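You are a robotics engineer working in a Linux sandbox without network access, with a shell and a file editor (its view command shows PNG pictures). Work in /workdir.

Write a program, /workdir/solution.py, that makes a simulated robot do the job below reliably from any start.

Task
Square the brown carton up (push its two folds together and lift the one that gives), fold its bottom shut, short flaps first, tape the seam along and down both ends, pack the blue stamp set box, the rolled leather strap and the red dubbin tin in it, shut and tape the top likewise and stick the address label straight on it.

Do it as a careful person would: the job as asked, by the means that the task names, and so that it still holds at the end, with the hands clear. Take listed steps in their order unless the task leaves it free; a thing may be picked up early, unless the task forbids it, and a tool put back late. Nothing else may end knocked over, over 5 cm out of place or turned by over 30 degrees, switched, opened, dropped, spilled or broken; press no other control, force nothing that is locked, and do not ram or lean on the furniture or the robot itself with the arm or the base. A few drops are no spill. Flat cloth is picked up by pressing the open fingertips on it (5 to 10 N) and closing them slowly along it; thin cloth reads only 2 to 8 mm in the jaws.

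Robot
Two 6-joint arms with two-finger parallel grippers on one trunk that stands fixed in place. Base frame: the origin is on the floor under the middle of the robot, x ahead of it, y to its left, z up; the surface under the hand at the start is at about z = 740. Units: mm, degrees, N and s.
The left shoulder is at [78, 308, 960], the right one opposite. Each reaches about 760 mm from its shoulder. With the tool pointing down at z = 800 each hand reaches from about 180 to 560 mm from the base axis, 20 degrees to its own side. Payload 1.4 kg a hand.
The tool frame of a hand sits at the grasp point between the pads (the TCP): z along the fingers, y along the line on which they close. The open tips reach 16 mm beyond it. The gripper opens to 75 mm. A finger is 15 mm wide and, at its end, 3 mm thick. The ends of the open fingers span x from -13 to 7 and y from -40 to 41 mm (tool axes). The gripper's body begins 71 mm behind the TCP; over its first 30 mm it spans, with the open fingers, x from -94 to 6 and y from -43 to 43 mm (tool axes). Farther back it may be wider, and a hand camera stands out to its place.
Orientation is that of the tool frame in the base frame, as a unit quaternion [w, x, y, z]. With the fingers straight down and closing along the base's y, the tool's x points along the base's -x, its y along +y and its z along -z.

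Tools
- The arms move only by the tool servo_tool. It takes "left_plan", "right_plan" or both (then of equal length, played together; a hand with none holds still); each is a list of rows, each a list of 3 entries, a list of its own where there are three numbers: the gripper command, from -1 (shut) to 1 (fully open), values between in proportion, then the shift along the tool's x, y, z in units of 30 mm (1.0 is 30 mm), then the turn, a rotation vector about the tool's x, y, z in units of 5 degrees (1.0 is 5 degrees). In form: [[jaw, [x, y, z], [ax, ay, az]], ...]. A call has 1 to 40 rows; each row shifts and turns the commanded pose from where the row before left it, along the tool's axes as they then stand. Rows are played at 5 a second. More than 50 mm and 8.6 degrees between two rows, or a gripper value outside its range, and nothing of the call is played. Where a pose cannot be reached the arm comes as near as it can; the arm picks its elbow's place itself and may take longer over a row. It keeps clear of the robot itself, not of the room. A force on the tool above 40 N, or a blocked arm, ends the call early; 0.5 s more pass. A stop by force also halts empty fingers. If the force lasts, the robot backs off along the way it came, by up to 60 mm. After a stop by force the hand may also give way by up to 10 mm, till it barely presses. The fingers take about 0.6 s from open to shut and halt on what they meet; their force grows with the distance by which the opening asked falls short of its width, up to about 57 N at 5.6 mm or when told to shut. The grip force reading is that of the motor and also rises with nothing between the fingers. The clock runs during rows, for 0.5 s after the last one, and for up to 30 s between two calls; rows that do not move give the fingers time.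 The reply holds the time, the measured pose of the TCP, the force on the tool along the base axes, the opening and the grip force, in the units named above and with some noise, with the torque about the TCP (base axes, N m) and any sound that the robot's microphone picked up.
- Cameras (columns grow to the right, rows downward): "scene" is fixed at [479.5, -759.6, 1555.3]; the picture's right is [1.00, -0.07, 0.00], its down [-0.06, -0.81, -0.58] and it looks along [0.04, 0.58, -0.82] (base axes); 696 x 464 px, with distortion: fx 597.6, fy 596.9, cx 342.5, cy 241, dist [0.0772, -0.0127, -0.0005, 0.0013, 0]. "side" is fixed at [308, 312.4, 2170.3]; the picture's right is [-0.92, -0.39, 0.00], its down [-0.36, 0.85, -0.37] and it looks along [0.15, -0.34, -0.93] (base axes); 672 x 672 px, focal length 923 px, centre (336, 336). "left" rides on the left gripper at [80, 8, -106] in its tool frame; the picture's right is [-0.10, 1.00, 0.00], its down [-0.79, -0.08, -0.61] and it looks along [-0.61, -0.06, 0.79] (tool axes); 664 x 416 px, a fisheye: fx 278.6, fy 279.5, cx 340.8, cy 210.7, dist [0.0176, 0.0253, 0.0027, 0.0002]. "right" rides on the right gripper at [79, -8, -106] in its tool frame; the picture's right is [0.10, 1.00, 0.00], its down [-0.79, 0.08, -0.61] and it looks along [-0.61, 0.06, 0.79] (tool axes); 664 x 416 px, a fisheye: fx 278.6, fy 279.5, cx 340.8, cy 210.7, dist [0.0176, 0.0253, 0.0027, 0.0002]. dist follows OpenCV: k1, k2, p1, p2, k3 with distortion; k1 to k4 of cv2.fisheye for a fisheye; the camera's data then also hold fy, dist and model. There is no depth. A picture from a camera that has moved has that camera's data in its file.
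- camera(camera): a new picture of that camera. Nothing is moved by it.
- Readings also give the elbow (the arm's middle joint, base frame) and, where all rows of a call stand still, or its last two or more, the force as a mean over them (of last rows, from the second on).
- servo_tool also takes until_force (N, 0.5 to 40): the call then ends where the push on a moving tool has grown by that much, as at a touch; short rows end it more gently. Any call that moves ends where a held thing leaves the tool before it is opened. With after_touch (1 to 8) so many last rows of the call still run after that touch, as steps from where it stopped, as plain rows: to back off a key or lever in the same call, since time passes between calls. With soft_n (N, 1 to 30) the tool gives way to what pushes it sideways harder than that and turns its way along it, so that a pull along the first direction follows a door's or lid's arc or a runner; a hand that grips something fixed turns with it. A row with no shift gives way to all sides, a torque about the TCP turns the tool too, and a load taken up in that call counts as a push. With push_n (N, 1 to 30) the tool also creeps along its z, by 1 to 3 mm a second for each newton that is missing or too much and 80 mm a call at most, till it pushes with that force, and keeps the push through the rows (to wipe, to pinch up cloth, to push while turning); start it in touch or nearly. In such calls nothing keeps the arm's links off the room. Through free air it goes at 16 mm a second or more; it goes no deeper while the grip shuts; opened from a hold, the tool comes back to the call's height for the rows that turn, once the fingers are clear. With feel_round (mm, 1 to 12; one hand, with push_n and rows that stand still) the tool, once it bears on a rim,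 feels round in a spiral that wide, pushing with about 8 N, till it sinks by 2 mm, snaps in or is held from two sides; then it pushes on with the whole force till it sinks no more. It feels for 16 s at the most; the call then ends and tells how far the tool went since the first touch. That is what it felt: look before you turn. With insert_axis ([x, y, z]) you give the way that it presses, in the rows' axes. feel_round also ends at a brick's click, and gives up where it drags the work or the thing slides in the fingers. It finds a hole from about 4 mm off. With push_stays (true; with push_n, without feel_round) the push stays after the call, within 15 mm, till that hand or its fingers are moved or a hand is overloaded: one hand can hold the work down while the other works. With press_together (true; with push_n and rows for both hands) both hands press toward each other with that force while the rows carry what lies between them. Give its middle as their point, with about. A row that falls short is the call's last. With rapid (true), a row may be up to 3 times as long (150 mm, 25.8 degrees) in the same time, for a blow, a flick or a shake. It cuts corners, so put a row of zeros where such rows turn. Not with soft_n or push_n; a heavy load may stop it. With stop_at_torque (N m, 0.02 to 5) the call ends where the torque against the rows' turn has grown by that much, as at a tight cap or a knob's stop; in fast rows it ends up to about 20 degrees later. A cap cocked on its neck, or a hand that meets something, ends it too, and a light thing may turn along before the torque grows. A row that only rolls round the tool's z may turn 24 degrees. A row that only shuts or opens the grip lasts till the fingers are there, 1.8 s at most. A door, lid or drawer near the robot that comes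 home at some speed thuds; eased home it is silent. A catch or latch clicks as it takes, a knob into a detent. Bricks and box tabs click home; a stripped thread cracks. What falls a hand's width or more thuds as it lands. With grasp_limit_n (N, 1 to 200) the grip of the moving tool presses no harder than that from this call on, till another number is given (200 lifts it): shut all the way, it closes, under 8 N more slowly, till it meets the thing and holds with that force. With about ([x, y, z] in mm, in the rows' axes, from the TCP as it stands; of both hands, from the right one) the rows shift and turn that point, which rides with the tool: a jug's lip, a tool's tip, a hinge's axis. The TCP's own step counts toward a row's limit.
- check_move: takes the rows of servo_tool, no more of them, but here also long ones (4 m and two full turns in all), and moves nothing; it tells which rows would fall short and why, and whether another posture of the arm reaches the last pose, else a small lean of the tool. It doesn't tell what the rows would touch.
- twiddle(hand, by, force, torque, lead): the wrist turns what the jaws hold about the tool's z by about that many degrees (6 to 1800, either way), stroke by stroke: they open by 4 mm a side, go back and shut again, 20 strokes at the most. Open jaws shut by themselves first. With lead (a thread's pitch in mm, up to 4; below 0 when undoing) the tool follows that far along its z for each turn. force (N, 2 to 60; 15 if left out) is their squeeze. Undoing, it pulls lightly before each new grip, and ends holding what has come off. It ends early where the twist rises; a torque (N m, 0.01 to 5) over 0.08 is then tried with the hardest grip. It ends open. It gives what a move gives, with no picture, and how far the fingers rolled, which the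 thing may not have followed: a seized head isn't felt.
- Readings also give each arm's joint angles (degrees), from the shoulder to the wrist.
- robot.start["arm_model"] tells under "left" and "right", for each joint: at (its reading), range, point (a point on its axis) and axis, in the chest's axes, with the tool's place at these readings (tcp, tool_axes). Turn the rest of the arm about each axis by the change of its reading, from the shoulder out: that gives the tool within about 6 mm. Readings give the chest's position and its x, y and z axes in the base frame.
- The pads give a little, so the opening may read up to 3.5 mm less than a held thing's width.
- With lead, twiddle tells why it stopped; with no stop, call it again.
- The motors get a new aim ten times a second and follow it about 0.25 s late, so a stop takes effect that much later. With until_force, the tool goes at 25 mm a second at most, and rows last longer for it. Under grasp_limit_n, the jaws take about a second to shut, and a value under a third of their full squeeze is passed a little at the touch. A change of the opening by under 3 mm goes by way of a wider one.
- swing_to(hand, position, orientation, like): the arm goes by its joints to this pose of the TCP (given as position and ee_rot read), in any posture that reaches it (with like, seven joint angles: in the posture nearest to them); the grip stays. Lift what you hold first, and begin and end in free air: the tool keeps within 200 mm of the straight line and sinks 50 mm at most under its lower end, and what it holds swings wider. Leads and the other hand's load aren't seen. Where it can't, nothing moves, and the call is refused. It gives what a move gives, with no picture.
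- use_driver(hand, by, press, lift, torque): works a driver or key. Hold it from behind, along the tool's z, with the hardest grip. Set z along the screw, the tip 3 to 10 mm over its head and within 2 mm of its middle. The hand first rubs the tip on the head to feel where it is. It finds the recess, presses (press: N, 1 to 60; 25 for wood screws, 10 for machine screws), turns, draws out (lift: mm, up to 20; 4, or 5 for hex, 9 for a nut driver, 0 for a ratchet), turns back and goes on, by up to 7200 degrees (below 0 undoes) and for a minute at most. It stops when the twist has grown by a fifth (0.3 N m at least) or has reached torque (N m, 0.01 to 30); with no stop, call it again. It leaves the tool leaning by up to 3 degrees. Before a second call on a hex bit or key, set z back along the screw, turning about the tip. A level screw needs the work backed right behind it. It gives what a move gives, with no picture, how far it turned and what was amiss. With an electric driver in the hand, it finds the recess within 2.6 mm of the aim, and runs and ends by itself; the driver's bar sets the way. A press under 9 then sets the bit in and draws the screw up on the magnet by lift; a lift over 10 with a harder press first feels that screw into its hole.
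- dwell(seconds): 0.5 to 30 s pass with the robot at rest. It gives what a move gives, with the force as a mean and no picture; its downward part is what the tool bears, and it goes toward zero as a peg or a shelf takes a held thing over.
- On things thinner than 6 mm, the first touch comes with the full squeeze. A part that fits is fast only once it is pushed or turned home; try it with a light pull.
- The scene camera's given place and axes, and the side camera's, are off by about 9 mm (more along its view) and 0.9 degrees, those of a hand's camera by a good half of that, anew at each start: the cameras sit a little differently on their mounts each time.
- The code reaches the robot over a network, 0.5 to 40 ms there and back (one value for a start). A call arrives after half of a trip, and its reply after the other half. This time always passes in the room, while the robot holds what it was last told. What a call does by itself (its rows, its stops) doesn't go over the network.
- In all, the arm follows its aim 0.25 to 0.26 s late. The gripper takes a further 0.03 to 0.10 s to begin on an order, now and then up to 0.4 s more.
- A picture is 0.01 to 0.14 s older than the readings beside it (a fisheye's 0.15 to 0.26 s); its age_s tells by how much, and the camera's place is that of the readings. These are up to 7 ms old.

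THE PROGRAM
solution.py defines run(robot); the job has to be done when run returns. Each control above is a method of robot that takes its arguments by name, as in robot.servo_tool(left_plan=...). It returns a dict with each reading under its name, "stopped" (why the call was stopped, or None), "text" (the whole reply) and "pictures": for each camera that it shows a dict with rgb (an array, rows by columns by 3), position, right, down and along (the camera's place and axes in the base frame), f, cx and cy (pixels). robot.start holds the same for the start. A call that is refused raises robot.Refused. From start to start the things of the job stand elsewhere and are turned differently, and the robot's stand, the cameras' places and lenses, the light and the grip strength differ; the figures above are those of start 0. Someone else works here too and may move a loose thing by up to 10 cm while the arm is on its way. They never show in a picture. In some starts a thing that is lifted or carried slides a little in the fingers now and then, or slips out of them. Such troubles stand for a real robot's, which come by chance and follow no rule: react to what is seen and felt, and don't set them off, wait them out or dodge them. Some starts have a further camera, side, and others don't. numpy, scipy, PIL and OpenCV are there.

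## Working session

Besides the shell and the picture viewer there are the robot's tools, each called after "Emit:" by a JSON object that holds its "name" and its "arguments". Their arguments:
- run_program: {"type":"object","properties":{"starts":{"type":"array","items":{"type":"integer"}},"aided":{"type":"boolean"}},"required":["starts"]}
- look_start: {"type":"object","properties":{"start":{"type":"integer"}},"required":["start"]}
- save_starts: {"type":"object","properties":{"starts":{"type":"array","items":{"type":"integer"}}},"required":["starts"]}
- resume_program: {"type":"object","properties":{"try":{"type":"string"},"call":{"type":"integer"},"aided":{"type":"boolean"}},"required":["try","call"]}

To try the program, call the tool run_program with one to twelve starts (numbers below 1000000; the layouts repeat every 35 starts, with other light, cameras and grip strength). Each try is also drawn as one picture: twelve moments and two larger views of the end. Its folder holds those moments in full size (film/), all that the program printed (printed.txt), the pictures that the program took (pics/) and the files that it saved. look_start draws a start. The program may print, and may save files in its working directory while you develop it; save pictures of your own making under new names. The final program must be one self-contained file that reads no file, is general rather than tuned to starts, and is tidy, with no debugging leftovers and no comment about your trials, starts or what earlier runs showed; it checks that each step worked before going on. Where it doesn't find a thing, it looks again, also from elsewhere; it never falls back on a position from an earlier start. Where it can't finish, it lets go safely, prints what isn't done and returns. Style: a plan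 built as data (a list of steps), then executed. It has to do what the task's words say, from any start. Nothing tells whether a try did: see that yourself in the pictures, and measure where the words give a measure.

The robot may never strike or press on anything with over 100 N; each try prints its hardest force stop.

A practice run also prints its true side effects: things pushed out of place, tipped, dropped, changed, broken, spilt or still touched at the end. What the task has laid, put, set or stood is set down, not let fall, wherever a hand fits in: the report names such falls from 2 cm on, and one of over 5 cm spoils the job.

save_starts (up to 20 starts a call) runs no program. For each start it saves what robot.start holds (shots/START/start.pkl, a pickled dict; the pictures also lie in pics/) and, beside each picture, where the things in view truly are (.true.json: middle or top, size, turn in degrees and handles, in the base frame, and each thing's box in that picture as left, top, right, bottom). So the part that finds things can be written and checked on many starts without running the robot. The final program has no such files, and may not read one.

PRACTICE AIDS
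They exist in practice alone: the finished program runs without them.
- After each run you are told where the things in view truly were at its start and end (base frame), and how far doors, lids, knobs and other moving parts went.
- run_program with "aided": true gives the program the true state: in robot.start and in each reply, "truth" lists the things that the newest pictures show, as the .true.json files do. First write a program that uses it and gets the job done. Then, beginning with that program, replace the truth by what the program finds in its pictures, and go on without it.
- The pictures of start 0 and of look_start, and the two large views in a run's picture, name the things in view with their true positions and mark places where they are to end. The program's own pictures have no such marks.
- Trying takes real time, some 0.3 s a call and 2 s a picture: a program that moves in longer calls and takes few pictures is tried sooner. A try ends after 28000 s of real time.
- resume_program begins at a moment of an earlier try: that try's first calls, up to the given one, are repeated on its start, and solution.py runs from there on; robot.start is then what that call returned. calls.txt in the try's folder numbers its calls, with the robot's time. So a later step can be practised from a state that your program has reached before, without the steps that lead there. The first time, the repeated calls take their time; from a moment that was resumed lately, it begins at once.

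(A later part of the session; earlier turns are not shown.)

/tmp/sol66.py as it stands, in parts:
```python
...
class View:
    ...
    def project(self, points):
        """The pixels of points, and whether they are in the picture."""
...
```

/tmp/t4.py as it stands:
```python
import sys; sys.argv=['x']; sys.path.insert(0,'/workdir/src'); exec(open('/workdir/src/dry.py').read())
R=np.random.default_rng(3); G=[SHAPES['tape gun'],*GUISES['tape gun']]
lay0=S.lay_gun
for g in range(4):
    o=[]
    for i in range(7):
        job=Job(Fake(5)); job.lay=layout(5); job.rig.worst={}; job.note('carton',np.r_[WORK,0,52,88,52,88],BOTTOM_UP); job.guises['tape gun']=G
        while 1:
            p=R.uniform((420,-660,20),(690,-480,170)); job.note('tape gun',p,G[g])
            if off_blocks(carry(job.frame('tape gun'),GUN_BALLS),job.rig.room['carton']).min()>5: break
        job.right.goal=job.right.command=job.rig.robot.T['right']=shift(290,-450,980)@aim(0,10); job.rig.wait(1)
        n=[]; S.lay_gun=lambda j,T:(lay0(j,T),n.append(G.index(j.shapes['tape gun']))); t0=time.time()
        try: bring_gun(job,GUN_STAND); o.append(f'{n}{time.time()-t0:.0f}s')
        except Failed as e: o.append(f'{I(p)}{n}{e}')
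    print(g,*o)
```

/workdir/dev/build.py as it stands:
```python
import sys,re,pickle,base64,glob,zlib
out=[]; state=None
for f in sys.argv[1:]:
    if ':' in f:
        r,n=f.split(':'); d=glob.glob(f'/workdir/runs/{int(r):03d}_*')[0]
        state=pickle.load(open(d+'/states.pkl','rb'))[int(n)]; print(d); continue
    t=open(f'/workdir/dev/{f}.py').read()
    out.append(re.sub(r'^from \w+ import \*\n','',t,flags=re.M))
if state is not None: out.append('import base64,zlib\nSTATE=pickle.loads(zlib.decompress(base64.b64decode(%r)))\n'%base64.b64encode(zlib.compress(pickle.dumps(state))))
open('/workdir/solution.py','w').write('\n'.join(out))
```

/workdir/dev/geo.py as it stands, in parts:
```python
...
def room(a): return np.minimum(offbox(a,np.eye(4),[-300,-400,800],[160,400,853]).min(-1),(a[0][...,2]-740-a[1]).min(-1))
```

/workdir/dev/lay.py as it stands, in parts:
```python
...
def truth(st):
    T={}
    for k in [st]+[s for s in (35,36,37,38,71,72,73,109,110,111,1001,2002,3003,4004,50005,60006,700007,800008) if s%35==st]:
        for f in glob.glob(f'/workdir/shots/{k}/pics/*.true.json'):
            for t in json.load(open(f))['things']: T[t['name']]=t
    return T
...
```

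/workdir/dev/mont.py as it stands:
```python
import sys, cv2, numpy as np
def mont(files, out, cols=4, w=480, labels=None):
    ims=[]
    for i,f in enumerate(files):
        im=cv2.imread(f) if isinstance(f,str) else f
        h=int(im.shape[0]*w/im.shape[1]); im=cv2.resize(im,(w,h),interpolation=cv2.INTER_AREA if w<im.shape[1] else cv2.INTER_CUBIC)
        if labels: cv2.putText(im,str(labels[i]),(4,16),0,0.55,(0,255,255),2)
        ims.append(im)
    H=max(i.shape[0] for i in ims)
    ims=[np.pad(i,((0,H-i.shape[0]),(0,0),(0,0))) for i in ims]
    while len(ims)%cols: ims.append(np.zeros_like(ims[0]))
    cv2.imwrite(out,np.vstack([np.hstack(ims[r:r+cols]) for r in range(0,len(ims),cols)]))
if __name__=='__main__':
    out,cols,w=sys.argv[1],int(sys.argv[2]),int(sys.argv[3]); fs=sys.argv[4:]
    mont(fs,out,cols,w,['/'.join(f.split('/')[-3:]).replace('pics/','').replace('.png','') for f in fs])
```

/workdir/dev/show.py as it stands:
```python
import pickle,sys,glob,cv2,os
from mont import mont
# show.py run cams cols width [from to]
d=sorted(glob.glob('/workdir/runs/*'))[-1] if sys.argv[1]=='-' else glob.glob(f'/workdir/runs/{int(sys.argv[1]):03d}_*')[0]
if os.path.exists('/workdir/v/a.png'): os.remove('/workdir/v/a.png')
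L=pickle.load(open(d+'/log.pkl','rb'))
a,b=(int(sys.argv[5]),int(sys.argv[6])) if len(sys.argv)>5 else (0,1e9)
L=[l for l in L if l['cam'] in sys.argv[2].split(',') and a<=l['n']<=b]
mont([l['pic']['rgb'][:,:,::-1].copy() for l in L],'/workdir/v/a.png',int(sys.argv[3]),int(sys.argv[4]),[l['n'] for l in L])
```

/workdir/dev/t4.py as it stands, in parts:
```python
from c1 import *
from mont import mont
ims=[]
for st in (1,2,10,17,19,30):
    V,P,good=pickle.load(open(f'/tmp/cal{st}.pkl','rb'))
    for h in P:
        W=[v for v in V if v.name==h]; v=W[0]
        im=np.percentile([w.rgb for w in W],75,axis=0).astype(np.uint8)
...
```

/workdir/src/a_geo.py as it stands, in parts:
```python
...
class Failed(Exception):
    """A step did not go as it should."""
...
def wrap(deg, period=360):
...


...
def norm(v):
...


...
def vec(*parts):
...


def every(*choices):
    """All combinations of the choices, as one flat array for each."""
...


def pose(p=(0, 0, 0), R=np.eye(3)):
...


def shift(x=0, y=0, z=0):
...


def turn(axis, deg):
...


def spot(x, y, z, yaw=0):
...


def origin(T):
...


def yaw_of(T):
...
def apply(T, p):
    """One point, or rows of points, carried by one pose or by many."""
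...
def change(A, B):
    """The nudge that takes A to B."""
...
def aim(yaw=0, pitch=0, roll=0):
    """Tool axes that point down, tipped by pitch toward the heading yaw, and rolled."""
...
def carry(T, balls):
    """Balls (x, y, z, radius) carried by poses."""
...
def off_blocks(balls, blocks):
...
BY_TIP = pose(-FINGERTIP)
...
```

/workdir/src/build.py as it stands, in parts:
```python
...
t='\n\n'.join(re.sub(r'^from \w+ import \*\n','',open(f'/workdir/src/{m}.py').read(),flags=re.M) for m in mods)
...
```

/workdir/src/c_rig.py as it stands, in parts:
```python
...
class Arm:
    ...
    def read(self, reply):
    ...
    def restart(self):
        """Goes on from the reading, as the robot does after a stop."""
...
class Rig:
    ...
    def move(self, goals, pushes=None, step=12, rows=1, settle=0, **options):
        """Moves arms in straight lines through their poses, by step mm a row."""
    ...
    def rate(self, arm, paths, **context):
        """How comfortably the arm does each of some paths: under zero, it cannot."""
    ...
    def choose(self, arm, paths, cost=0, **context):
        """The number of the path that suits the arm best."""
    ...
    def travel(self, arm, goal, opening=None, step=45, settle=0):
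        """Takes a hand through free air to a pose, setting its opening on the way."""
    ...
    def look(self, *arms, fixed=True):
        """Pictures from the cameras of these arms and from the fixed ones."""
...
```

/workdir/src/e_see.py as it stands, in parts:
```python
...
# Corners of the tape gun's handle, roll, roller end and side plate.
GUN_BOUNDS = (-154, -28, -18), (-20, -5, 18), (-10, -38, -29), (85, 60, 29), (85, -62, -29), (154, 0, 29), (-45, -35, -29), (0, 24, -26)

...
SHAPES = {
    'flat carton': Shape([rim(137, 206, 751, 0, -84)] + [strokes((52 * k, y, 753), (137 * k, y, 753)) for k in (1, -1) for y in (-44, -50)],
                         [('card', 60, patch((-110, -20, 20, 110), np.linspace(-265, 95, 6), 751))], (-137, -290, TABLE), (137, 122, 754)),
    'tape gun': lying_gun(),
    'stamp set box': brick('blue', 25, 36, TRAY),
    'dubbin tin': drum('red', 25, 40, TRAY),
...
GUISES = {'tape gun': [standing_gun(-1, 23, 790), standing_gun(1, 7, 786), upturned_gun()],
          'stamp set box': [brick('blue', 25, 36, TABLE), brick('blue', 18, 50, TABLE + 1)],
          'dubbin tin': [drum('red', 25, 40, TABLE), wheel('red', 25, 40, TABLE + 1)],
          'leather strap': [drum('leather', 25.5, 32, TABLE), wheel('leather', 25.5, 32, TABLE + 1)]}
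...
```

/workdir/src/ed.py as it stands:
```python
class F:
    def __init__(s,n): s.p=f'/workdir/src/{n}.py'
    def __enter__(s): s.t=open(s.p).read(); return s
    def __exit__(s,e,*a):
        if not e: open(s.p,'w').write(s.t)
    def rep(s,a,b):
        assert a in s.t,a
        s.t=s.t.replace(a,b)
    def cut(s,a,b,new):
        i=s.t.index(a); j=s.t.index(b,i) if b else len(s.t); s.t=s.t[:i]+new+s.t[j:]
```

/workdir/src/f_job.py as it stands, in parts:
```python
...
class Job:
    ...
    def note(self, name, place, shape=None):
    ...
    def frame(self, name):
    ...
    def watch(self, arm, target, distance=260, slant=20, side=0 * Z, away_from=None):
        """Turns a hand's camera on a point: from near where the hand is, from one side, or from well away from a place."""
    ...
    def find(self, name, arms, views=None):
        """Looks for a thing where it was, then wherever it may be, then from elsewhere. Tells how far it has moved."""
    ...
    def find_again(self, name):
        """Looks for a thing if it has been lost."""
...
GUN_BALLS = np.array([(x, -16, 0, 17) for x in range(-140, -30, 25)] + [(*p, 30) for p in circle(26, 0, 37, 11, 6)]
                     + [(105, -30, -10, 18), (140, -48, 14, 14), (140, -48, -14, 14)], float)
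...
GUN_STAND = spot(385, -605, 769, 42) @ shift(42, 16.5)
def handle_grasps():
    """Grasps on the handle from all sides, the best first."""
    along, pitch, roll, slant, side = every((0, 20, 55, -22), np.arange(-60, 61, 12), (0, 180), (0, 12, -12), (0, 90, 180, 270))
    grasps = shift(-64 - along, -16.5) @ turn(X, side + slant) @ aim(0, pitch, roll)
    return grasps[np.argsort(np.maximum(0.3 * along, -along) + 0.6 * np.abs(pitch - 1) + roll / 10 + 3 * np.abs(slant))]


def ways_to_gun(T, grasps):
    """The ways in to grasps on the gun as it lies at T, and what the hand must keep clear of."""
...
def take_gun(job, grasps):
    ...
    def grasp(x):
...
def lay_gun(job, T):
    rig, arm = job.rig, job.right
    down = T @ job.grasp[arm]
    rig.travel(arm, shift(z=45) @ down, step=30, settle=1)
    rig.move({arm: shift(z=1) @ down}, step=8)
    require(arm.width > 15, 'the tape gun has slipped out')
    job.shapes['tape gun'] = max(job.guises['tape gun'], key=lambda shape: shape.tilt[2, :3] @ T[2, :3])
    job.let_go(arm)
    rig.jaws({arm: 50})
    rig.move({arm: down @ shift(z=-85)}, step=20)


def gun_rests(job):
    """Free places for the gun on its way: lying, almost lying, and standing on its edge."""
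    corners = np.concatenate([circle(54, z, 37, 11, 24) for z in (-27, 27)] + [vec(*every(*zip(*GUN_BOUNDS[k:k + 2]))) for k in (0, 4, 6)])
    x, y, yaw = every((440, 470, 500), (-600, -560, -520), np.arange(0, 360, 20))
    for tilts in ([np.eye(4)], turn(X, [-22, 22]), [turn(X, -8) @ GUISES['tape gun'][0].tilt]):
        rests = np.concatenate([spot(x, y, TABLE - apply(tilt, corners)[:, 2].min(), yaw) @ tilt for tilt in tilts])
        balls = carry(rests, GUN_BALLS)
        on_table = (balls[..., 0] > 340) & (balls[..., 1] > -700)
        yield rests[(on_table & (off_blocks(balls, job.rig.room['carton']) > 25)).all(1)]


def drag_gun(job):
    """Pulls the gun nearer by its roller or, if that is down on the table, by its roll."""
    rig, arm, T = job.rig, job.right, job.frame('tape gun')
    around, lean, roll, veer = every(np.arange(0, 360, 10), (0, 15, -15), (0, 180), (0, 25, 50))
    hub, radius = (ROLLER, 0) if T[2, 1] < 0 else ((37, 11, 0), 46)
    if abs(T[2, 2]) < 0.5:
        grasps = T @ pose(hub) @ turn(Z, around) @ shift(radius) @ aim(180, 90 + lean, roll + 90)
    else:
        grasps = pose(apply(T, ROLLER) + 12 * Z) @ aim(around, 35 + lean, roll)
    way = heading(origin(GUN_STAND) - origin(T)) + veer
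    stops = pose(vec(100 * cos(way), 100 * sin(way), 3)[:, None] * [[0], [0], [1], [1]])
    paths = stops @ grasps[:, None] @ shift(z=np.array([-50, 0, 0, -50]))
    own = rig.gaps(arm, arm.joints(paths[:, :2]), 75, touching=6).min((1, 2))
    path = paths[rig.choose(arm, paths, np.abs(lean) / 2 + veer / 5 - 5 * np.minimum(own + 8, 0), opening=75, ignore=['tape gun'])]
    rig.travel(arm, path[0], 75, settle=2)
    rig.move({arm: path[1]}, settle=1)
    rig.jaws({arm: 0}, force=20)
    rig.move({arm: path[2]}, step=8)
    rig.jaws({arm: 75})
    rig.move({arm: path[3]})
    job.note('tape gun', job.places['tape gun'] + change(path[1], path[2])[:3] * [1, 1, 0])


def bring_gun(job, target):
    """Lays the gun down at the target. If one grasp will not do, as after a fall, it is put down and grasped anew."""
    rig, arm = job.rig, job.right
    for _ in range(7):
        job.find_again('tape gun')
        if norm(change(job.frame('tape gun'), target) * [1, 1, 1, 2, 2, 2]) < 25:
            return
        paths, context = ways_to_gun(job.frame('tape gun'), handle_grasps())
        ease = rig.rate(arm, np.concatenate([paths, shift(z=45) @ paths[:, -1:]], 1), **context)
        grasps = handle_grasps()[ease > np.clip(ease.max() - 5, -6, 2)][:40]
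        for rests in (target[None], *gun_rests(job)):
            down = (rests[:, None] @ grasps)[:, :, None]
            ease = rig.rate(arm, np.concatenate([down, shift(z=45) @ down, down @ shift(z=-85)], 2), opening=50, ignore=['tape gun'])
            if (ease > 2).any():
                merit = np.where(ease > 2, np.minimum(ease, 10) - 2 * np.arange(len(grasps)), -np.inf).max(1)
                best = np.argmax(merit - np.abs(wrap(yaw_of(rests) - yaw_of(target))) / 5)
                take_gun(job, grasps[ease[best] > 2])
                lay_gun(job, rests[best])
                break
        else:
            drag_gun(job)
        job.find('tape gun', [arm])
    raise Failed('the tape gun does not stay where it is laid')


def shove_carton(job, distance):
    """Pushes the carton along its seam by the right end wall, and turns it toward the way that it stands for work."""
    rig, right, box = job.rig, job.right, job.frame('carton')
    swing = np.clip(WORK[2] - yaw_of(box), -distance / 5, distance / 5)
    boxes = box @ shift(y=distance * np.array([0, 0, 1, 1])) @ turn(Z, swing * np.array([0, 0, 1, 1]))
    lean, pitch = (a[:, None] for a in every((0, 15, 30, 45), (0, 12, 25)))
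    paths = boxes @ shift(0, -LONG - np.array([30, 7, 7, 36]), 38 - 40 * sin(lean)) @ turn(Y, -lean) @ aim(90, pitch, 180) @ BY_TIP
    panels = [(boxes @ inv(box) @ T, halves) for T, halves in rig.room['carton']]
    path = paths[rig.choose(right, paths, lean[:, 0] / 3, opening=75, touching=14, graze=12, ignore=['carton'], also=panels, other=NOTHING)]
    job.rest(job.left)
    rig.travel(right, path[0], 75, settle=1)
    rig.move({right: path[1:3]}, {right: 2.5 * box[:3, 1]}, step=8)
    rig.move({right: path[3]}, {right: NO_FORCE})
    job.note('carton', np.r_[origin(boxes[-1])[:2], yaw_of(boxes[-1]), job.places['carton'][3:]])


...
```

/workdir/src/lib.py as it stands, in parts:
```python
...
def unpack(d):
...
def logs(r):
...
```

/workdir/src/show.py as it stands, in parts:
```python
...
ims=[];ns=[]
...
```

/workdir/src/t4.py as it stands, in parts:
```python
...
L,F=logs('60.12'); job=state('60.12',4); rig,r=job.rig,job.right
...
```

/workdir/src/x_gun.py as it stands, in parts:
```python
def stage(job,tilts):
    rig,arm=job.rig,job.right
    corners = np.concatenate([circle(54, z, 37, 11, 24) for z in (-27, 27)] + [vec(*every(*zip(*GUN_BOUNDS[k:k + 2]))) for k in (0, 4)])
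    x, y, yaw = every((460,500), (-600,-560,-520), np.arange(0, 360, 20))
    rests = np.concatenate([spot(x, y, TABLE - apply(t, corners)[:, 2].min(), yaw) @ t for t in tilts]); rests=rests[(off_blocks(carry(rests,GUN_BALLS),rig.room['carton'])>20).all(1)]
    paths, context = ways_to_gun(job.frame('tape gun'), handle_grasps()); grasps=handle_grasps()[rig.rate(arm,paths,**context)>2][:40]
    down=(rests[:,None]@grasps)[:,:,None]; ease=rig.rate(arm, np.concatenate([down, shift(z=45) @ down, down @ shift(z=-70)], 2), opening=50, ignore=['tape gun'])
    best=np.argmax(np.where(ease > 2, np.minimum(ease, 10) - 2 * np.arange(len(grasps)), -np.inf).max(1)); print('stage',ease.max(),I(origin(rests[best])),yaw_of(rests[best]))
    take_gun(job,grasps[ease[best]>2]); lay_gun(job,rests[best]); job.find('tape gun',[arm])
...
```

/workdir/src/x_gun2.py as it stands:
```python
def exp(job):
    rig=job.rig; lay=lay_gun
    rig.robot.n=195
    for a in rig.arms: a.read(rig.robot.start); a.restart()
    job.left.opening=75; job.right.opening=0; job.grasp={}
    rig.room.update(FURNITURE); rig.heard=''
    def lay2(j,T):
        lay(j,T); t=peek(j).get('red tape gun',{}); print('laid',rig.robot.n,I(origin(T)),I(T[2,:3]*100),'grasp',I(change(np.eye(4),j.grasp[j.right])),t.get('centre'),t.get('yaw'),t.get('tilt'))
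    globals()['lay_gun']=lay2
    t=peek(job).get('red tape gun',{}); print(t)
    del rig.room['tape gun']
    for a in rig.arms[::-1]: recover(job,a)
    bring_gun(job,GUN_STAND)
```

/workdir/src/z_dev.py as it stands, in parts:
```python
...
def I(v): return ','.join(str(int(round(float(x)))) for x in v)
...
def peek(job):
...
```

Emit:
{"name": "resume_program", "arguments": {"try": "072_start8", "call": 236, "aided": true}}

```text
start 8: the program ran to its end; ended at 413 s after 48 calls; force stops 0; side effects: prize tape gun is still touched; picture: runs/082_start8/film.png
truly, at the start (base frame, mm): brown carton middle [476.0, -83.0, 742.0], turned -89.0 degrees; blue stamp set box middle [472.0, 154.0, 762.0], turned -91.0 degrees; brown carton inside top [431.0, -83.0, 828.0], turned -89.0 degrees; rolled leather strap middle [385.0, 198.0, 760.0], turned -91.0 degrees; red dubbin tin middle [383.0, 112.0, 764.0], turned -91.0 degrees; address label middle [626.0, 178.0, 815.0], turned -92.0 degrees; brown carton front bottom flap middle [382.0, -85.0, 742.0], turned to 0.0 degrees (shut 90.0, open 0.0); prize tray middle [426.0, 154.0, 746.0], turned -91.0 degrees; brown carton left bottom flap middle [385.0, -49.0, 749.0], turned to 0.0 degrees (shut 90.0, open 0.0); brown carton back bottom flap middle [386.0, -254.0, 752.0], turned to 0.0 degrees (shut 90.0, open 0.0); brown carton right bottom flap middle [390.0, -289.0, 745.0], turned to -0.0 degrees (shut 90.0, open 0.0); brown carton left wall middle [475.0, -47.0, 749.0], turned to 2.0 degrees (shut 90.0, open 0.0); brown carton back wall middle [479.0, -252.0, 752.0], turned to 178.0 degrees (shut 90.0, open 0.0); brown carton right wall middle [480.0, -288.0, 745.0], turned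 to 2.0 degrees (shut 90.0, open 0.0); brown carton left top flap middle [565.0, -46.0, 749.0], turned to 0.0 degrees (shut 90.0, open 0.0); brown carton front top flap middle [570.0, -81.0, 742.0], turned to 0.0 degrees (shut 90.0, open 0.0)
truly, at the end (base frame, mm): brown carton middle [411.0, -248.0, 876.0], turned -61.0 degrees; blue stamp set box middle [472.0, 154.0, 762.0], turned -91.0 degrees; brown carton inside top [487.0, -206.0, 921.0], turned -61.0 degrees; rolled leather strap middle [385.0, 198.0, 760.0], turned -91.0 degrees; red dubbin tin middle [383.0, 112.0, 764.0], turned -91.0 degrees; address label middle [626.0, 178.0, 815.0], turned -92.0 degrees; red tape gun middle [420.0, -589.0, 778.0], turned 58.0 degrees; brown carton right top flap middle [546.0, -313.0, 787.0], turned to -0.1 degrees (shut 90.0, open 0.0); brown carton right wall middle [546.0, -313.0, 876.0], turned to 89.8 degrees (shut 90.0, open 0.0); prize tray middle [426.0, 154.0, 746.0], turned -91.0 degrees; brown carton front top flap middle [411.0, -248.0, 783.0], turned to 0.2 degrees (shut 90.0, open 0.0); brown carton right bottom flap middle [525.0, -275.0, 925.0], turned to 87.3 degrees (shut 90.0, open 0.0); brown carton front bottom flap middle [441.0, -232.0, 954.0], turned to 51.7 degrees (shut 90.0, open 0.0)
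truly, parts that move: brown carton front bottom flap turns from 90 (shut) to 0 (open) degrees: 0 at the start, 0 to 90 on the way, 51.7 at the end; brown carton left bottom flap turns from 90 (shut) to 0 (open) degrees: 0 at the start, 0 to 90 on the way, 87.5 at the end; brown carton back bottom flap turns from 90 (shut) to 0 (open) degrees: 0 at the start, 0 to 90.3 on the way, 49.2 at the end; brown carton right bottom flap turns from 90 (shut) to 0 (open) degrees: -0 at the start, -0 to 90 on the way, 87.3 at the end; brown carton left wall turns from 90 (shut) to 0 (open) degrees: 2 at the start, 2 to 89.8 on the way, 89.8 at the end; brown carton back wall turns from 90 (shut) to 0 (open) degrees: 178 at the start, 90.2 to 178 on the way, 90.2 at the end; brown carton right wall turns from 90 (shut) to 0 (open) degrees: 2 at the start, 2 to 89.8 on the way, 89.8 at the end; brown carton left top flap turns from 90 (shut) to 0 (open) degrees: 0 at the start, 0 to 0 on the way, -0 at the end
```

```bash
cd /workdir; cut -c1-160 runs/082*/out.txt | sed 's/|.*//' | grep -v "settle\|take_gun" | tail -n +7 | head -70
```

```text
  see 258 tape gun 453,-557,100 ev 0,33 62,75 18,37 3,10 
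stage 15.26383687909913 460,-600,789 100.0
  see 263 tape gun 455,-557,101 ev 14,31 60,62 39,55 6,18 
    272 lay_gun r eR2,4,-2 F-1,0,-2 w34/56
    273 lay_gun r e-1,3,-3,1,-1,0 F-2,2,1 w50/1
    274 lay_gun r e-3,5,-13,2,1,-1 F1,0,-4 w50/1
laid 275 460,-600,789 100 0,-37,-93 grasp -64,-16,0 -41,89,-19 [420.0, -589.0, 777.0] 58.0 172
  see 279 tape gun 444,-608,104 ev 12,18 5,54 9,41 14,47 NO
  see 279 tape gun 498,-733,-54 ev 43,67 15,89 5,82 14,96 
FAIL 279 Failed('flat') ['exp:2086', 'require:25']
```

```bash
cd /workdir; python3 src/show.py 80 4 400 286,296,299,302 raw
```

```text
(no output)
```

View /workdir/v/a.png

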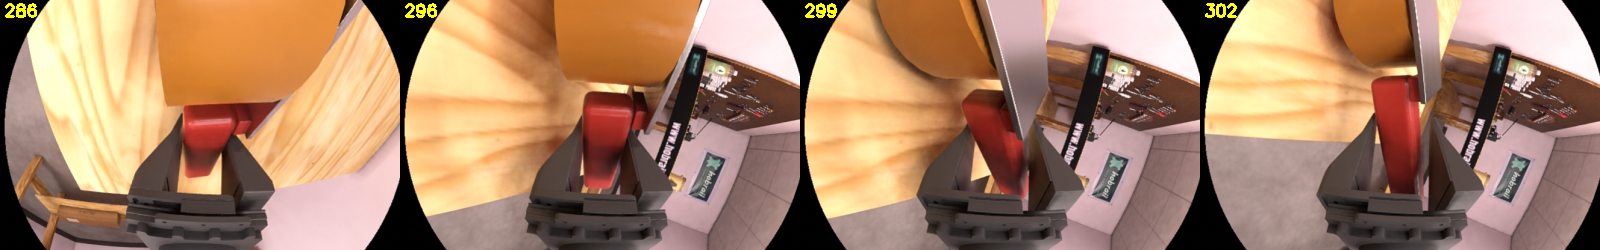

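```bash
cd /workdir/src; cat > /tmp/e.py <<'E'
from ed import *
with F('f_job') as f:
    f.cut("def gun_rests","def drag_gun",'''def toppled(T):
    """Where a gun that stands on its edge comes to lie when it is tipped onto the right side."""
    return spot(*(origin(T) - 75 * T[..., :3, 2])[..., :2].T, 769, yaw_of(T))


def has_room(job, T):
    """Whether the gun would be well on the table there, and clear of the carton."""
    clear = off_blocks(carry(T, GUN_BALLS), job.rig.room['carton']).min(-1) > 25
    return clear & (np.abs(origin(T)[..., :2] - (495, -540)) < (105, 110)).all(-1)


def gun_rests(job):
    """Free places for the gun on its way: lying, and standing on its edge."""
    places = vec(*every((440, 470, 500, 530), (-600, -560, -520), np.arange(0, 360, 20)))
    lying, standing = SHAPES['tape gun'].frame(places), GUISES['tape gun'][0].frame(places)
    standing = standing[has_room(job, standing) & has_room(job, toppled(standing))]
    return lying[has_room(job, lying)], standing, shift(z=7) @ standing @ turn(X, -8)


def topple_gun(job):
    rig, arm, T = job.rig, job.right, job.frame('tape gun')
    tips = pose(apply(T, (37, 11, 0)) + 38 * Z + np.outer([60, -35], T[:3, 2]))
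    paths = tips @ (aim(*every(np.arange(-90, 91, 30), (10, 25, 40), (0, 90, -90))) @ BY_TIP)[:, None]
    path = paths[rig.choose(arm, paths, 40 * paths[:, 0, :3, 2] @ (T[:3, 2] + Z), opening=0, ignore=['tape gun'])]
    rig.travel(arm, path[0], 0, settle=1)
    rig.move({arm: path[1]}, step=6)
    job.note('tape gun', np.r_[origin(toppled(T))[:2], yaw_of(T)], SHAPES['tape gun'])
    job.watch(arm, origin(toppled(T)))


''')
    f.cut("def bring_gun","def shove_carton",'''def move_gun(job, target):
    """Lays the gun down at the target or, if one grasp will not do, on the way there."""
    rig, arm = job.rig, job.right
    paths, context = ways_to_gun(job.frame('tape gun'), handle_grasps())
    ease = rig.rate(arm, np.concatenate([paths, shift(z=45) @ paths[:, -1:]], 1), **context)
    grasps = handle_grasps()[ease > np.clip(ease.max() - 5, -6, 2)][:40]
    for rests in (target[None], *gun_rests(job)):
        down = (rests[:, None] @ grasps)[:, :, None]
        ease = rig.rate(arm, np.concatenate([down, shift(z=45) @ down, down @ shift(z=-70)], 2), opening=50, ignore=['tape gun'])
        if (ease > 2).any():
            merit = np.where(ease > 2, np.minimum(ease, 10) - 2 * np.arange(len(grasps)), -np.inf).max(1)
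            best = np.argmax(merit - np.abs(wrap(yaw_of(rests) - yaw_of(target))) / 5)
            take_gun(job, grasps[ease[best] > 2])
            return lay_gun(job, rests[best])
    drag_gun(job)


def bring_gun(job, target):
    """Gets the gun to the target from wherever it lies or has fallen."""
    for _ in range(7):
        job.find_again('tape gun')
        T = job.frame('tape gun')
        if norm(change(T, target) * [1, 1, 1, 2, 2, 2]) < 25:
            return
        if abs(T[2, 2]) < 0.5 and has_room(job, toppled(T)):
            topple_gun(job)
        else:
            move_gun(job, target)
        job.find('tape gun', [job.right])
    raise Failed('the tape gun does not stay where it is laid')


''')
    f.rep("down @ shift(z=-85)","down @ shift(z=-70)")
    f.rep("return grasps[np.argsort(np.maximum(0.3 * along, -along) + 0.6","return grasps[np.argsort(np.maximum(0.3 * along, -along) + 0.6")
with F('e_see') as f: f.rep("(-45, -35, -29), (0, 24, -26)","(-52, -35, -29), (0, 24, -26)")
open('x_gun2.py','w').write('''
def exp(job):
    rig=job.rig; lay=lay_gun
    rig.robot.n=322
    for a in rig.arms: a.read(rig.robot.start); a.restart()
    def lay2(j,T):
        lay(j,T); t=peek(j).get('red tape gun',{}); print('laid',rig.robot.n,I(origin(T)),round(yaw_of(T)),I(T[2,:3]*100),'grasp',I(origin(j.grasp[j.right])),I(j.grasp[j.right][:3,2]*100),t.get('centre'),t.get('yaw'),t.get('tilt'))
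    globals()['lay_gun']=lay2
    job.note('carton',(487,-206,29,0,52,88,52,88)); job.places['tape gun']=np.array([380.,-560,40])
    del rig.room['tape gun']
    bring_gun(job,GUN_STAND)
''')
E
python3 - < /tmp/e.py; cd ..; python3 src/build.py;  python3 /tmp/t4.py; python3 src/build.py from=72.8:5 exp=gun2 trace=1-19
```

```text
0 [0]1s [0]1s [0]1s [0]0s [0]0s [0]1s [0]0s
1 [0, 0]1s [0, 0]1s [0]1s [0]1s [0, 0]1s [0, 0]0s [0, 0]1s
2 [0]0s [0]1s [0]1s 460,-534,64[]the tape gun does not stay where it is laid [0]1s [0]0s [0]1s
3 [1, 0]1s 650,-630,165[]the tape gun does not stay where it is laid 588,-551,166[]the tape gun does not stay where it is laid [1, 0]1s [1, 0]1s [1, 0]1s [1, 0]1s
resume 072_start8 236
```

Emit:
{"name": "resume_program", "arguments": {"try": "080_start8", "call": 322, "aided": true}}

```text
start 8: the program ran to its end; ended at 528 s after 54 calls; force stops 0; side effects: prize tape gun on the floor; picture: runs/083_start8/film.png
truly, at the start (base frame, mm): brown carton middle [476.0, -83.0, 742.0], turned -89.0 degrees; blue stamp set box middle [472.0, 154.0, 762.0], turned -91.0 degrees; brown carton inside top [431.0, -83.0, 828.0], turned -89.0 degrees; rolled leather strap middle [385.0, 198.0, 760.0], turned -91.0 degrees; red dubbin tin middle [383.0, 112.0, 764.0], turned -91.0 degrees; address label middle [626.0, 178.0, 815.0], turned -92.0 degrees; brown carton front bottom flap middle [382.0, -85.0, 742.0], turned to 0.0 degrees (shut 90.0, open 0.0); prize tray middle [426.0, 154.0, 746.0], turned -91.0 degrees; brown carton left bottom flap middle [385.0, -49.0, 749.0], turned to 0.0 degrees (shut 90.0, open 0.0); brown carton back bottom flap middle [386.0, -254.0, 752.0], turned to 0.0 degrees (shut 90.0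, open 0.0); brown carton right bottom flap middle [390.0, -289.0, 745.0], turned to -0.0 degrees (shut 90.0, open 0.0); brown carton left wall middle [475.0, -47.0, 749.0], turned to 2.0 degrees (shut 90.0, open 0.0); brown carton back wall middle [479.0, -252.0, 752.0], turned to 178.0 degrees (shut 90.0, open 0.0); brown carton right wall middle [480.0, -288.0, 745.0], turned to 2.0 degrees (shut 90.0, open 0.0); brown carton left top flap middle [565.0, -46.0, 749.0], turned to 0.0 degrees (shut 90.0, open 0.0); brown carton front top flap middle [570.0, -81.0, 742.0], turned to 0.0 degrees (shut 90.0, open 0.0)
truly, at the end (base frame, mm): brown carton middle [411.0, -248.0, 876.0], turned -61.0 degrees; blue stamp set box middle [472.0, 154.0, 762.0], turned -91.0 degrees; brown carton inside top [487.0, -206.0, 921.0], turned -61.0 degrees; rolled leather strap middle [385.0, 198.0, 760.0], turned -91.0 degrees; red dubbin tin middle [383.0, 112.0, 764.0], turned -91.0 degrees; address label middle [626.0, 178.0, 815.0], turned -92.0 degrees; brown carton right bottom flap middle [525.0, -275.0, 925.0], turned to 87.3 degrees (shut 90.0, open 0.0); brown carton right wall middle [546.0, -313.0, 876.0], turned to 89.8 degrees (shut 90.0, open 0.0); brown carton front bottom flap middle [441.0, -232.0, 954.0], turned to 51.7 degrees (shut 90.0, open 0.0); brown carton right top flap middle [546.0, -313.0, 787.0], turned to -0.1 degrees (shut 90.0, open 0.0); brown carton back bottom flap middle [535.0, -180.0, 955.0], turned to 49.2 degrees (shut 90.0, open 0.0); brown carton front top flap middle [411.0, -248.0, 783.0], turned to 0.2 degrees (shut 90.0, open 0.0); brown carton left bottom flap middle [449.0, -138.0, 925.0], turned to 87.5 degrees (shut 90.0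, open 0.0); brown carton back wall middle [563.0, -164.0, 876.0], turned to 90.2 degrees (shut 90.0, open 0.0); brown carton back top flap middle [562.0, -165.0, 783.0], turned to 1.8 degrees (shut 90.0, open 0.0); brown carton left wall middle [428.0, -100.0, 876.0], turned to 89.8 degrees (shut 90.0, open 0.0)
truly, parts that move: brown carton front bottom flap turns from 90 (shut) to 0 (open) degrees: 0 at the start, 0 to 90 on the way, 51.7 at the end; brown carton left bottom flap turns from 90 (shut) to 0 (open) degrees: 0 at the start, 0 to 90 on the way, 87.5 at the end; brown carton back bottom flap turns from 90 (shut) to 0 (open) degrees: 0 at the start, 0 to 90.3 on the way, 49.2 at the end; brown carton right bottom flap turns from 90 (shut) to 0 (open) degrees: -0 at the start, -0 to 90 on the way, 87.3 at the end; brown carton left wall turns from 90 (shut) to 0 (open) degrees: 2 at the start, 2 to 89.8 on the way, 89.8 at the end; brown carton back wall turns from 90 (shut) to 0 (open) degrees: 178 at the start, 90.2 to 178 on the way, 90.2 at the end; brown carton right wall turns from 90 (shut) to 0 (open) degrees: 2 at the start, 2 to 89.8 on the way, 89.8 at the end; brown carton left top flap turns from 90 (shut) to 0 (open) degrees: 0 at the start, 0 to 0 on the way, -0 at the end
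```

```bash
cd /workdir; tail -2 runs/080*/calls.txt; cut -c1-160 runs/083*/out.txt | sed 's/|.*//' | grep -v "settle" | head -70
```

```text
326 453.5 s camera
327 453.5 s camera
  see 327 tape gun 362,-556,33 ev 24,3 14,17 6,28 8,70 NO
  see 327 tape gun 351,-543,48 ev 28,29 11,51 12,56 69,97 
  see 332 tape gun 350,-539,47 ev 7,23 22,41 18,58 63,96 
    334 take_gun r e-2,3,-2,1,0,-1 F-1,0,1 w60/0
    337 take_gun r e-1,-1,-3,0,0,0 F0,1,-1 w22/57
    338 take_gun r eR1,-2,-1 F0,1,-6 w22/58
    341 lay_gun r eR1,2,7 F-1,-1,1 w22/58
    342 lay_gun r e1,-1,3,0,-1,1 F0,-1,2 w50/0
    343 lay_gun r e2,-5,-3,-1,0,-1 F0,0,-1 w50/0
laid 344 500,-520,797 -40 39,-91,-13 grasp -84,-16,0 21,20,96 [499.0, -522.0, 789.0] -51.0 90
  see 348 tape gun 498,-524,-48 ev 17,42 41,81 25,83 16,57 
    351 topple_gu r e3,0,-3,0,0,0 F5,-1,0 w0/44
    353 heard thud, thud, thud
  see 356 tape gun 442,-582,-41 ev 0,-38 0,-45 4,-50 0,-49 NO
  see 356 tape gun 435,-621,9 ev 7,-25 24,-30 23,-32 0,-10 NO
  see 356 tape gun 307,-655,46 ev 0,30 24,-30 22,-26 0,30 NO
  see 361 tape gun 422,-593,-40 ev 0,-39 0,-42 0,-46 0,-46 NO
  see 361 tape gun 376,-698,4 ev 6,-30 29,-28 13,-25 14,-25 NO
  see 361 tape gun 362,-774,-3 ev 12,-30 32,-27 26,-27 36,-25 NO
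  see 366 tape gun 426,-590,-44 ev 0,-39 0,-39 0,-40 0,-43 NO
  see 366 tape gun 327,-703,121 ev 14,-28 33,-29 52,-40 0,-25 NO
  see 366 tape gun 575,-770,19 ev 6,-25 33,-27 41,-34 11,35 NO
  see 371 tape gun 457,-555,-40 ev 0,-36 0,-35 0,-33 0,-80 NO
  see 371 tape gun 336,-719,-209 ev 26,-30 21,-25 15,-26 20,-25 NO
  see 371 tape gun 423,-731,100 ev 35,-29 14,-16 33,-34 35,-25 NO
FAIL 371 Failed('the tape gun is nowhere to be seen') ['exp:2104', 'bring_gun:1461', 'find:1095']
```

```bash
cd /workdir; python3 src/show.py 83 3 440 346,354,359 raw; python3 - <<'E'
import sys; sys.path.insert(0,'/workdir/src')
from lib import *
L,F=logs('83'); ims=[]
for n in (354,359,364):
    v=unpack(L[n]); ys,xs=np.meshgrid(np.arange(-300,-960,-1.5),np.arange(800,150,-1.5)); uv,_=v.project(vec(xs,ys,740))
    im=cv2.remap(v.rgb[...,::-1].copy(),uv.astype(np.float32),None,cv2.INTER_CUBIC)
    im[:,(np.arange(7)*66.67).astype(int)]//=2; im[(np.arange(7)*66.67).astype(int)]//=2
    ims.append(im)
a=cv2.imread('v/a.png'); cv2.imwrite('v/a.png',np.vstack([a[:,:1320],np.hstack(ims)[:,:1320]]))
E
```

```text
(no output)
```

View /workdir/v/a.png

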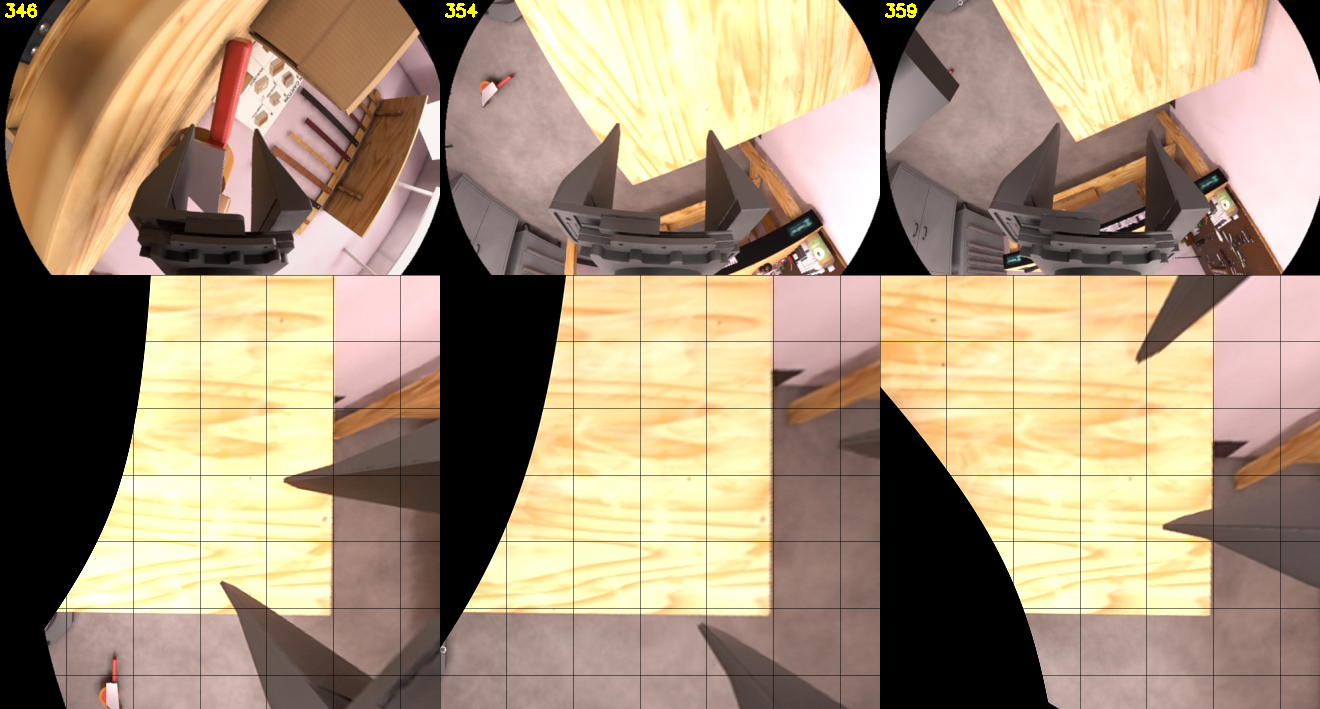

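```bash
cd /workdir; sed -n '352,360p' runs/083*/calls.txt; ls runs/083*/film; cat > src/x_look.py <<'E'
def exp(job):
    rig=job.rig
    for a in rig.arms: a.read(rig.robot.start); a.restart()
    rig.look(job.right); print(job.right.here, rig.robot.truth.get('red tape gun'))
E
python3 src/build.py from=72.8:5 exp=look
```

```text
352 496.6 s servo_tool
353 497.6 s dwell
354 497.6 s camera
355 497.6 s camera
356 497.7 s camera
357 503.9 s servo_tool
358 504.9 s dwell
359 505.0 s camera
360 505.0 s camera
00_353s.png
01_372s.png
02_418s.png
03_441s.png
04_454s.png
05_464s.png
06_483s.png
07_498s.png
08_505s.png
09_513s.png
10_528s.png
11_528s.png
resume 072_start8 236
```

Emit:
{"name": "resume_program", "arguments": {"try": "083_start8", "call": 356, "aided": true}}

```text
start 8: the program ran to its end; ended at 500 s after 5 calls; force stops 0; side effects: prize tape gun on the floor; picture: runs/084_start8/film.png
truly, at the start (base frame, mm): brown carton middle [476.0, -83.0, 742.0], turned -89.0 degrees; blue stamp set box middle [472.0, 154.0, 762.0], turned -91.0 degrees; brown carton inside top [431.0, -83.0, 828.0], turned -89.0 degrees; rolled leather strap middle [385.0, 198.0, 760.0], turned -91.0 degrees; red dubbin tin middle [383.0, 112.0, 764.0], turned -91.0 degrees; address label middle [626.0, 178.0, 815.0], turned -92.0 degrees; brown carton front bottom flap middle [382.0, -85.0, 742.0], turned to 0.0 degrees (shut 90.0, open 0.0); prize tray middle [426.0, 154.0, 746.0], turned -91.0 degrees; brown carton left bottom flap middle [385.0, -49.0, 749.0], turned to 0.0 degrees (shut 90.0, open 0.0); brown carton back bottom flap middle [386.0, -254.0, 752.0], turned to 0.0 degrees (shut 90.0, open 0.0); brown carton right bottom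 flap middle [390.0, -289.0, 745.0], turned to -0.0 degrees (shut 90.0, open 0.0); brown carton left wall middle [475.0, -47.0, 749.0], turned to 2.0 degrees (shut 90.0, open 0.0); brown carton back wall middle [479.0, -252.0, 752.0], turned to 178.0 degrees (shut 90.0, open 0.0); brown carton right wall middle [480.0, -288.0, 745.0], turned to 2.0 degrees (shut 90.0, open 0.0); brown carton left top flap middle [565.0, -46.0, 749.0], turned to 0.0 degrees (shut 90.0, open 0.0); brown carton front top flap middle [570.0, -81.0, 742.0], turned to 0.0 degrees (shut 90.0, open 0.0)
truly, at the end (base frame, mm): brown carton middle [411.0, -248.0, 876.0], turned -61.0 degrees; blue stamp set box middle [472.0, 154.0, 762.0], turned -91.0 degrees; brown carton inside top [487.0, -206.0, 921.0], turned -61.0 degrees; rolled leather strap middle [385.0, 198.0, 760.0], turned -91.0 degrees; red dubbin tin middle [383.0, 112.0, 764.0], turned -91.0 degrees; address label middle [626.0, 178.0, 815.0], turned -92.0 degrees; brown carton right wall middle [546.0, -313.0, 876.0], turned to 89.8 degrees (shut 90.0, open 0.0); brown carton right top flap middle [546.0, -313.0, 787.0], turned to -0.1 degrees (shut 90.0, open 0.0); brown carton right bottom flap middle [525.0, -275.0, 925.0], turned to 87.3 degrees (shut 90.0, open 0.0); brown carton front bottom flap middle [441.0, -232.0, 954.0], turned to 51.7 degrees (shut 90.0, open 0.0); brown carton front top flap middle [411.0, -248.0, 783.0], turned to 0.2 degrees (shut 90.0, open 0.0); prize tray middle [426.0, 154.0, 746.0], turned -91.0 degrees; brown carton back bottom flap middle [535.0, -180.0, 955.0], turned to 49.2 degrees (shut 90.0, open 0.0); brown carton back wall middle [563.0, -164.0, 876.0], turned to 90.2 degrees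 (shut 90.0, open 0.0); brown carton left bottom flap middle [449.0, -138.0, 925.0], turned to 87.5 degrees (shut 90.0, open 0.0); brown carton back top flap middle [562.0, -165.0, 783.0], turned to 1.8 degrees (shut 90.0, open 0.0)
truly, parts that move: brown carton front bottom flap turns from 90 (shut) to 0 (open) degrees: 0 at the start, 0 to 51.7 on the way, 51.7 at the end; brown carton left bottom flap turns from 90 (shut) to 0 (open) degrees: 0 at the start, 0 to 87.5 on the way, 87.5 at the end; brown carton back bottom flap turns from 90 (shut) to 0 (open) degrees: 0 at the start, 0 to 49.2 on the way, 49.2 at the end; brown carton right bottom flap turns from 90 (shut) to 0 (open) degrees: -0 at the start, -0 to 87.3 on the way, 87.3 at the end; brown carton left wall turns from 90 (shut) to 0 (open) degrees: 2 at the start, 2 to 2 on the way, 2 at the end; brown carton back wall turns from 90 (shut) to 0 (open) degrees: 178 at the start, 90.2 to 178 on the way, 90.2 at the end; brown carton right wall turns from 90 (shut) to 0 (open) degrees: 2 at the start, 2 to 89.8 on the way, 89.8 at the end; brown carton left top flap turns from 90 (shut) to 0 (open) degrees: 0 at the start, 0 to 0 on the way, 0 at the end
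```

```bash
cd /workdir; cat runs/084*/out.txt; python3 src/show.py 84 3 440 raw
```

```text
[[   0.4    0.9    0.2  409.9]
 [   0.9   -0.4   -0.1 -571.2]
 [   0.     0.2   -1.   905.3]
 [   0.     0.     0.     1. ]] None
DONE 5 exp call 241 t=500
```

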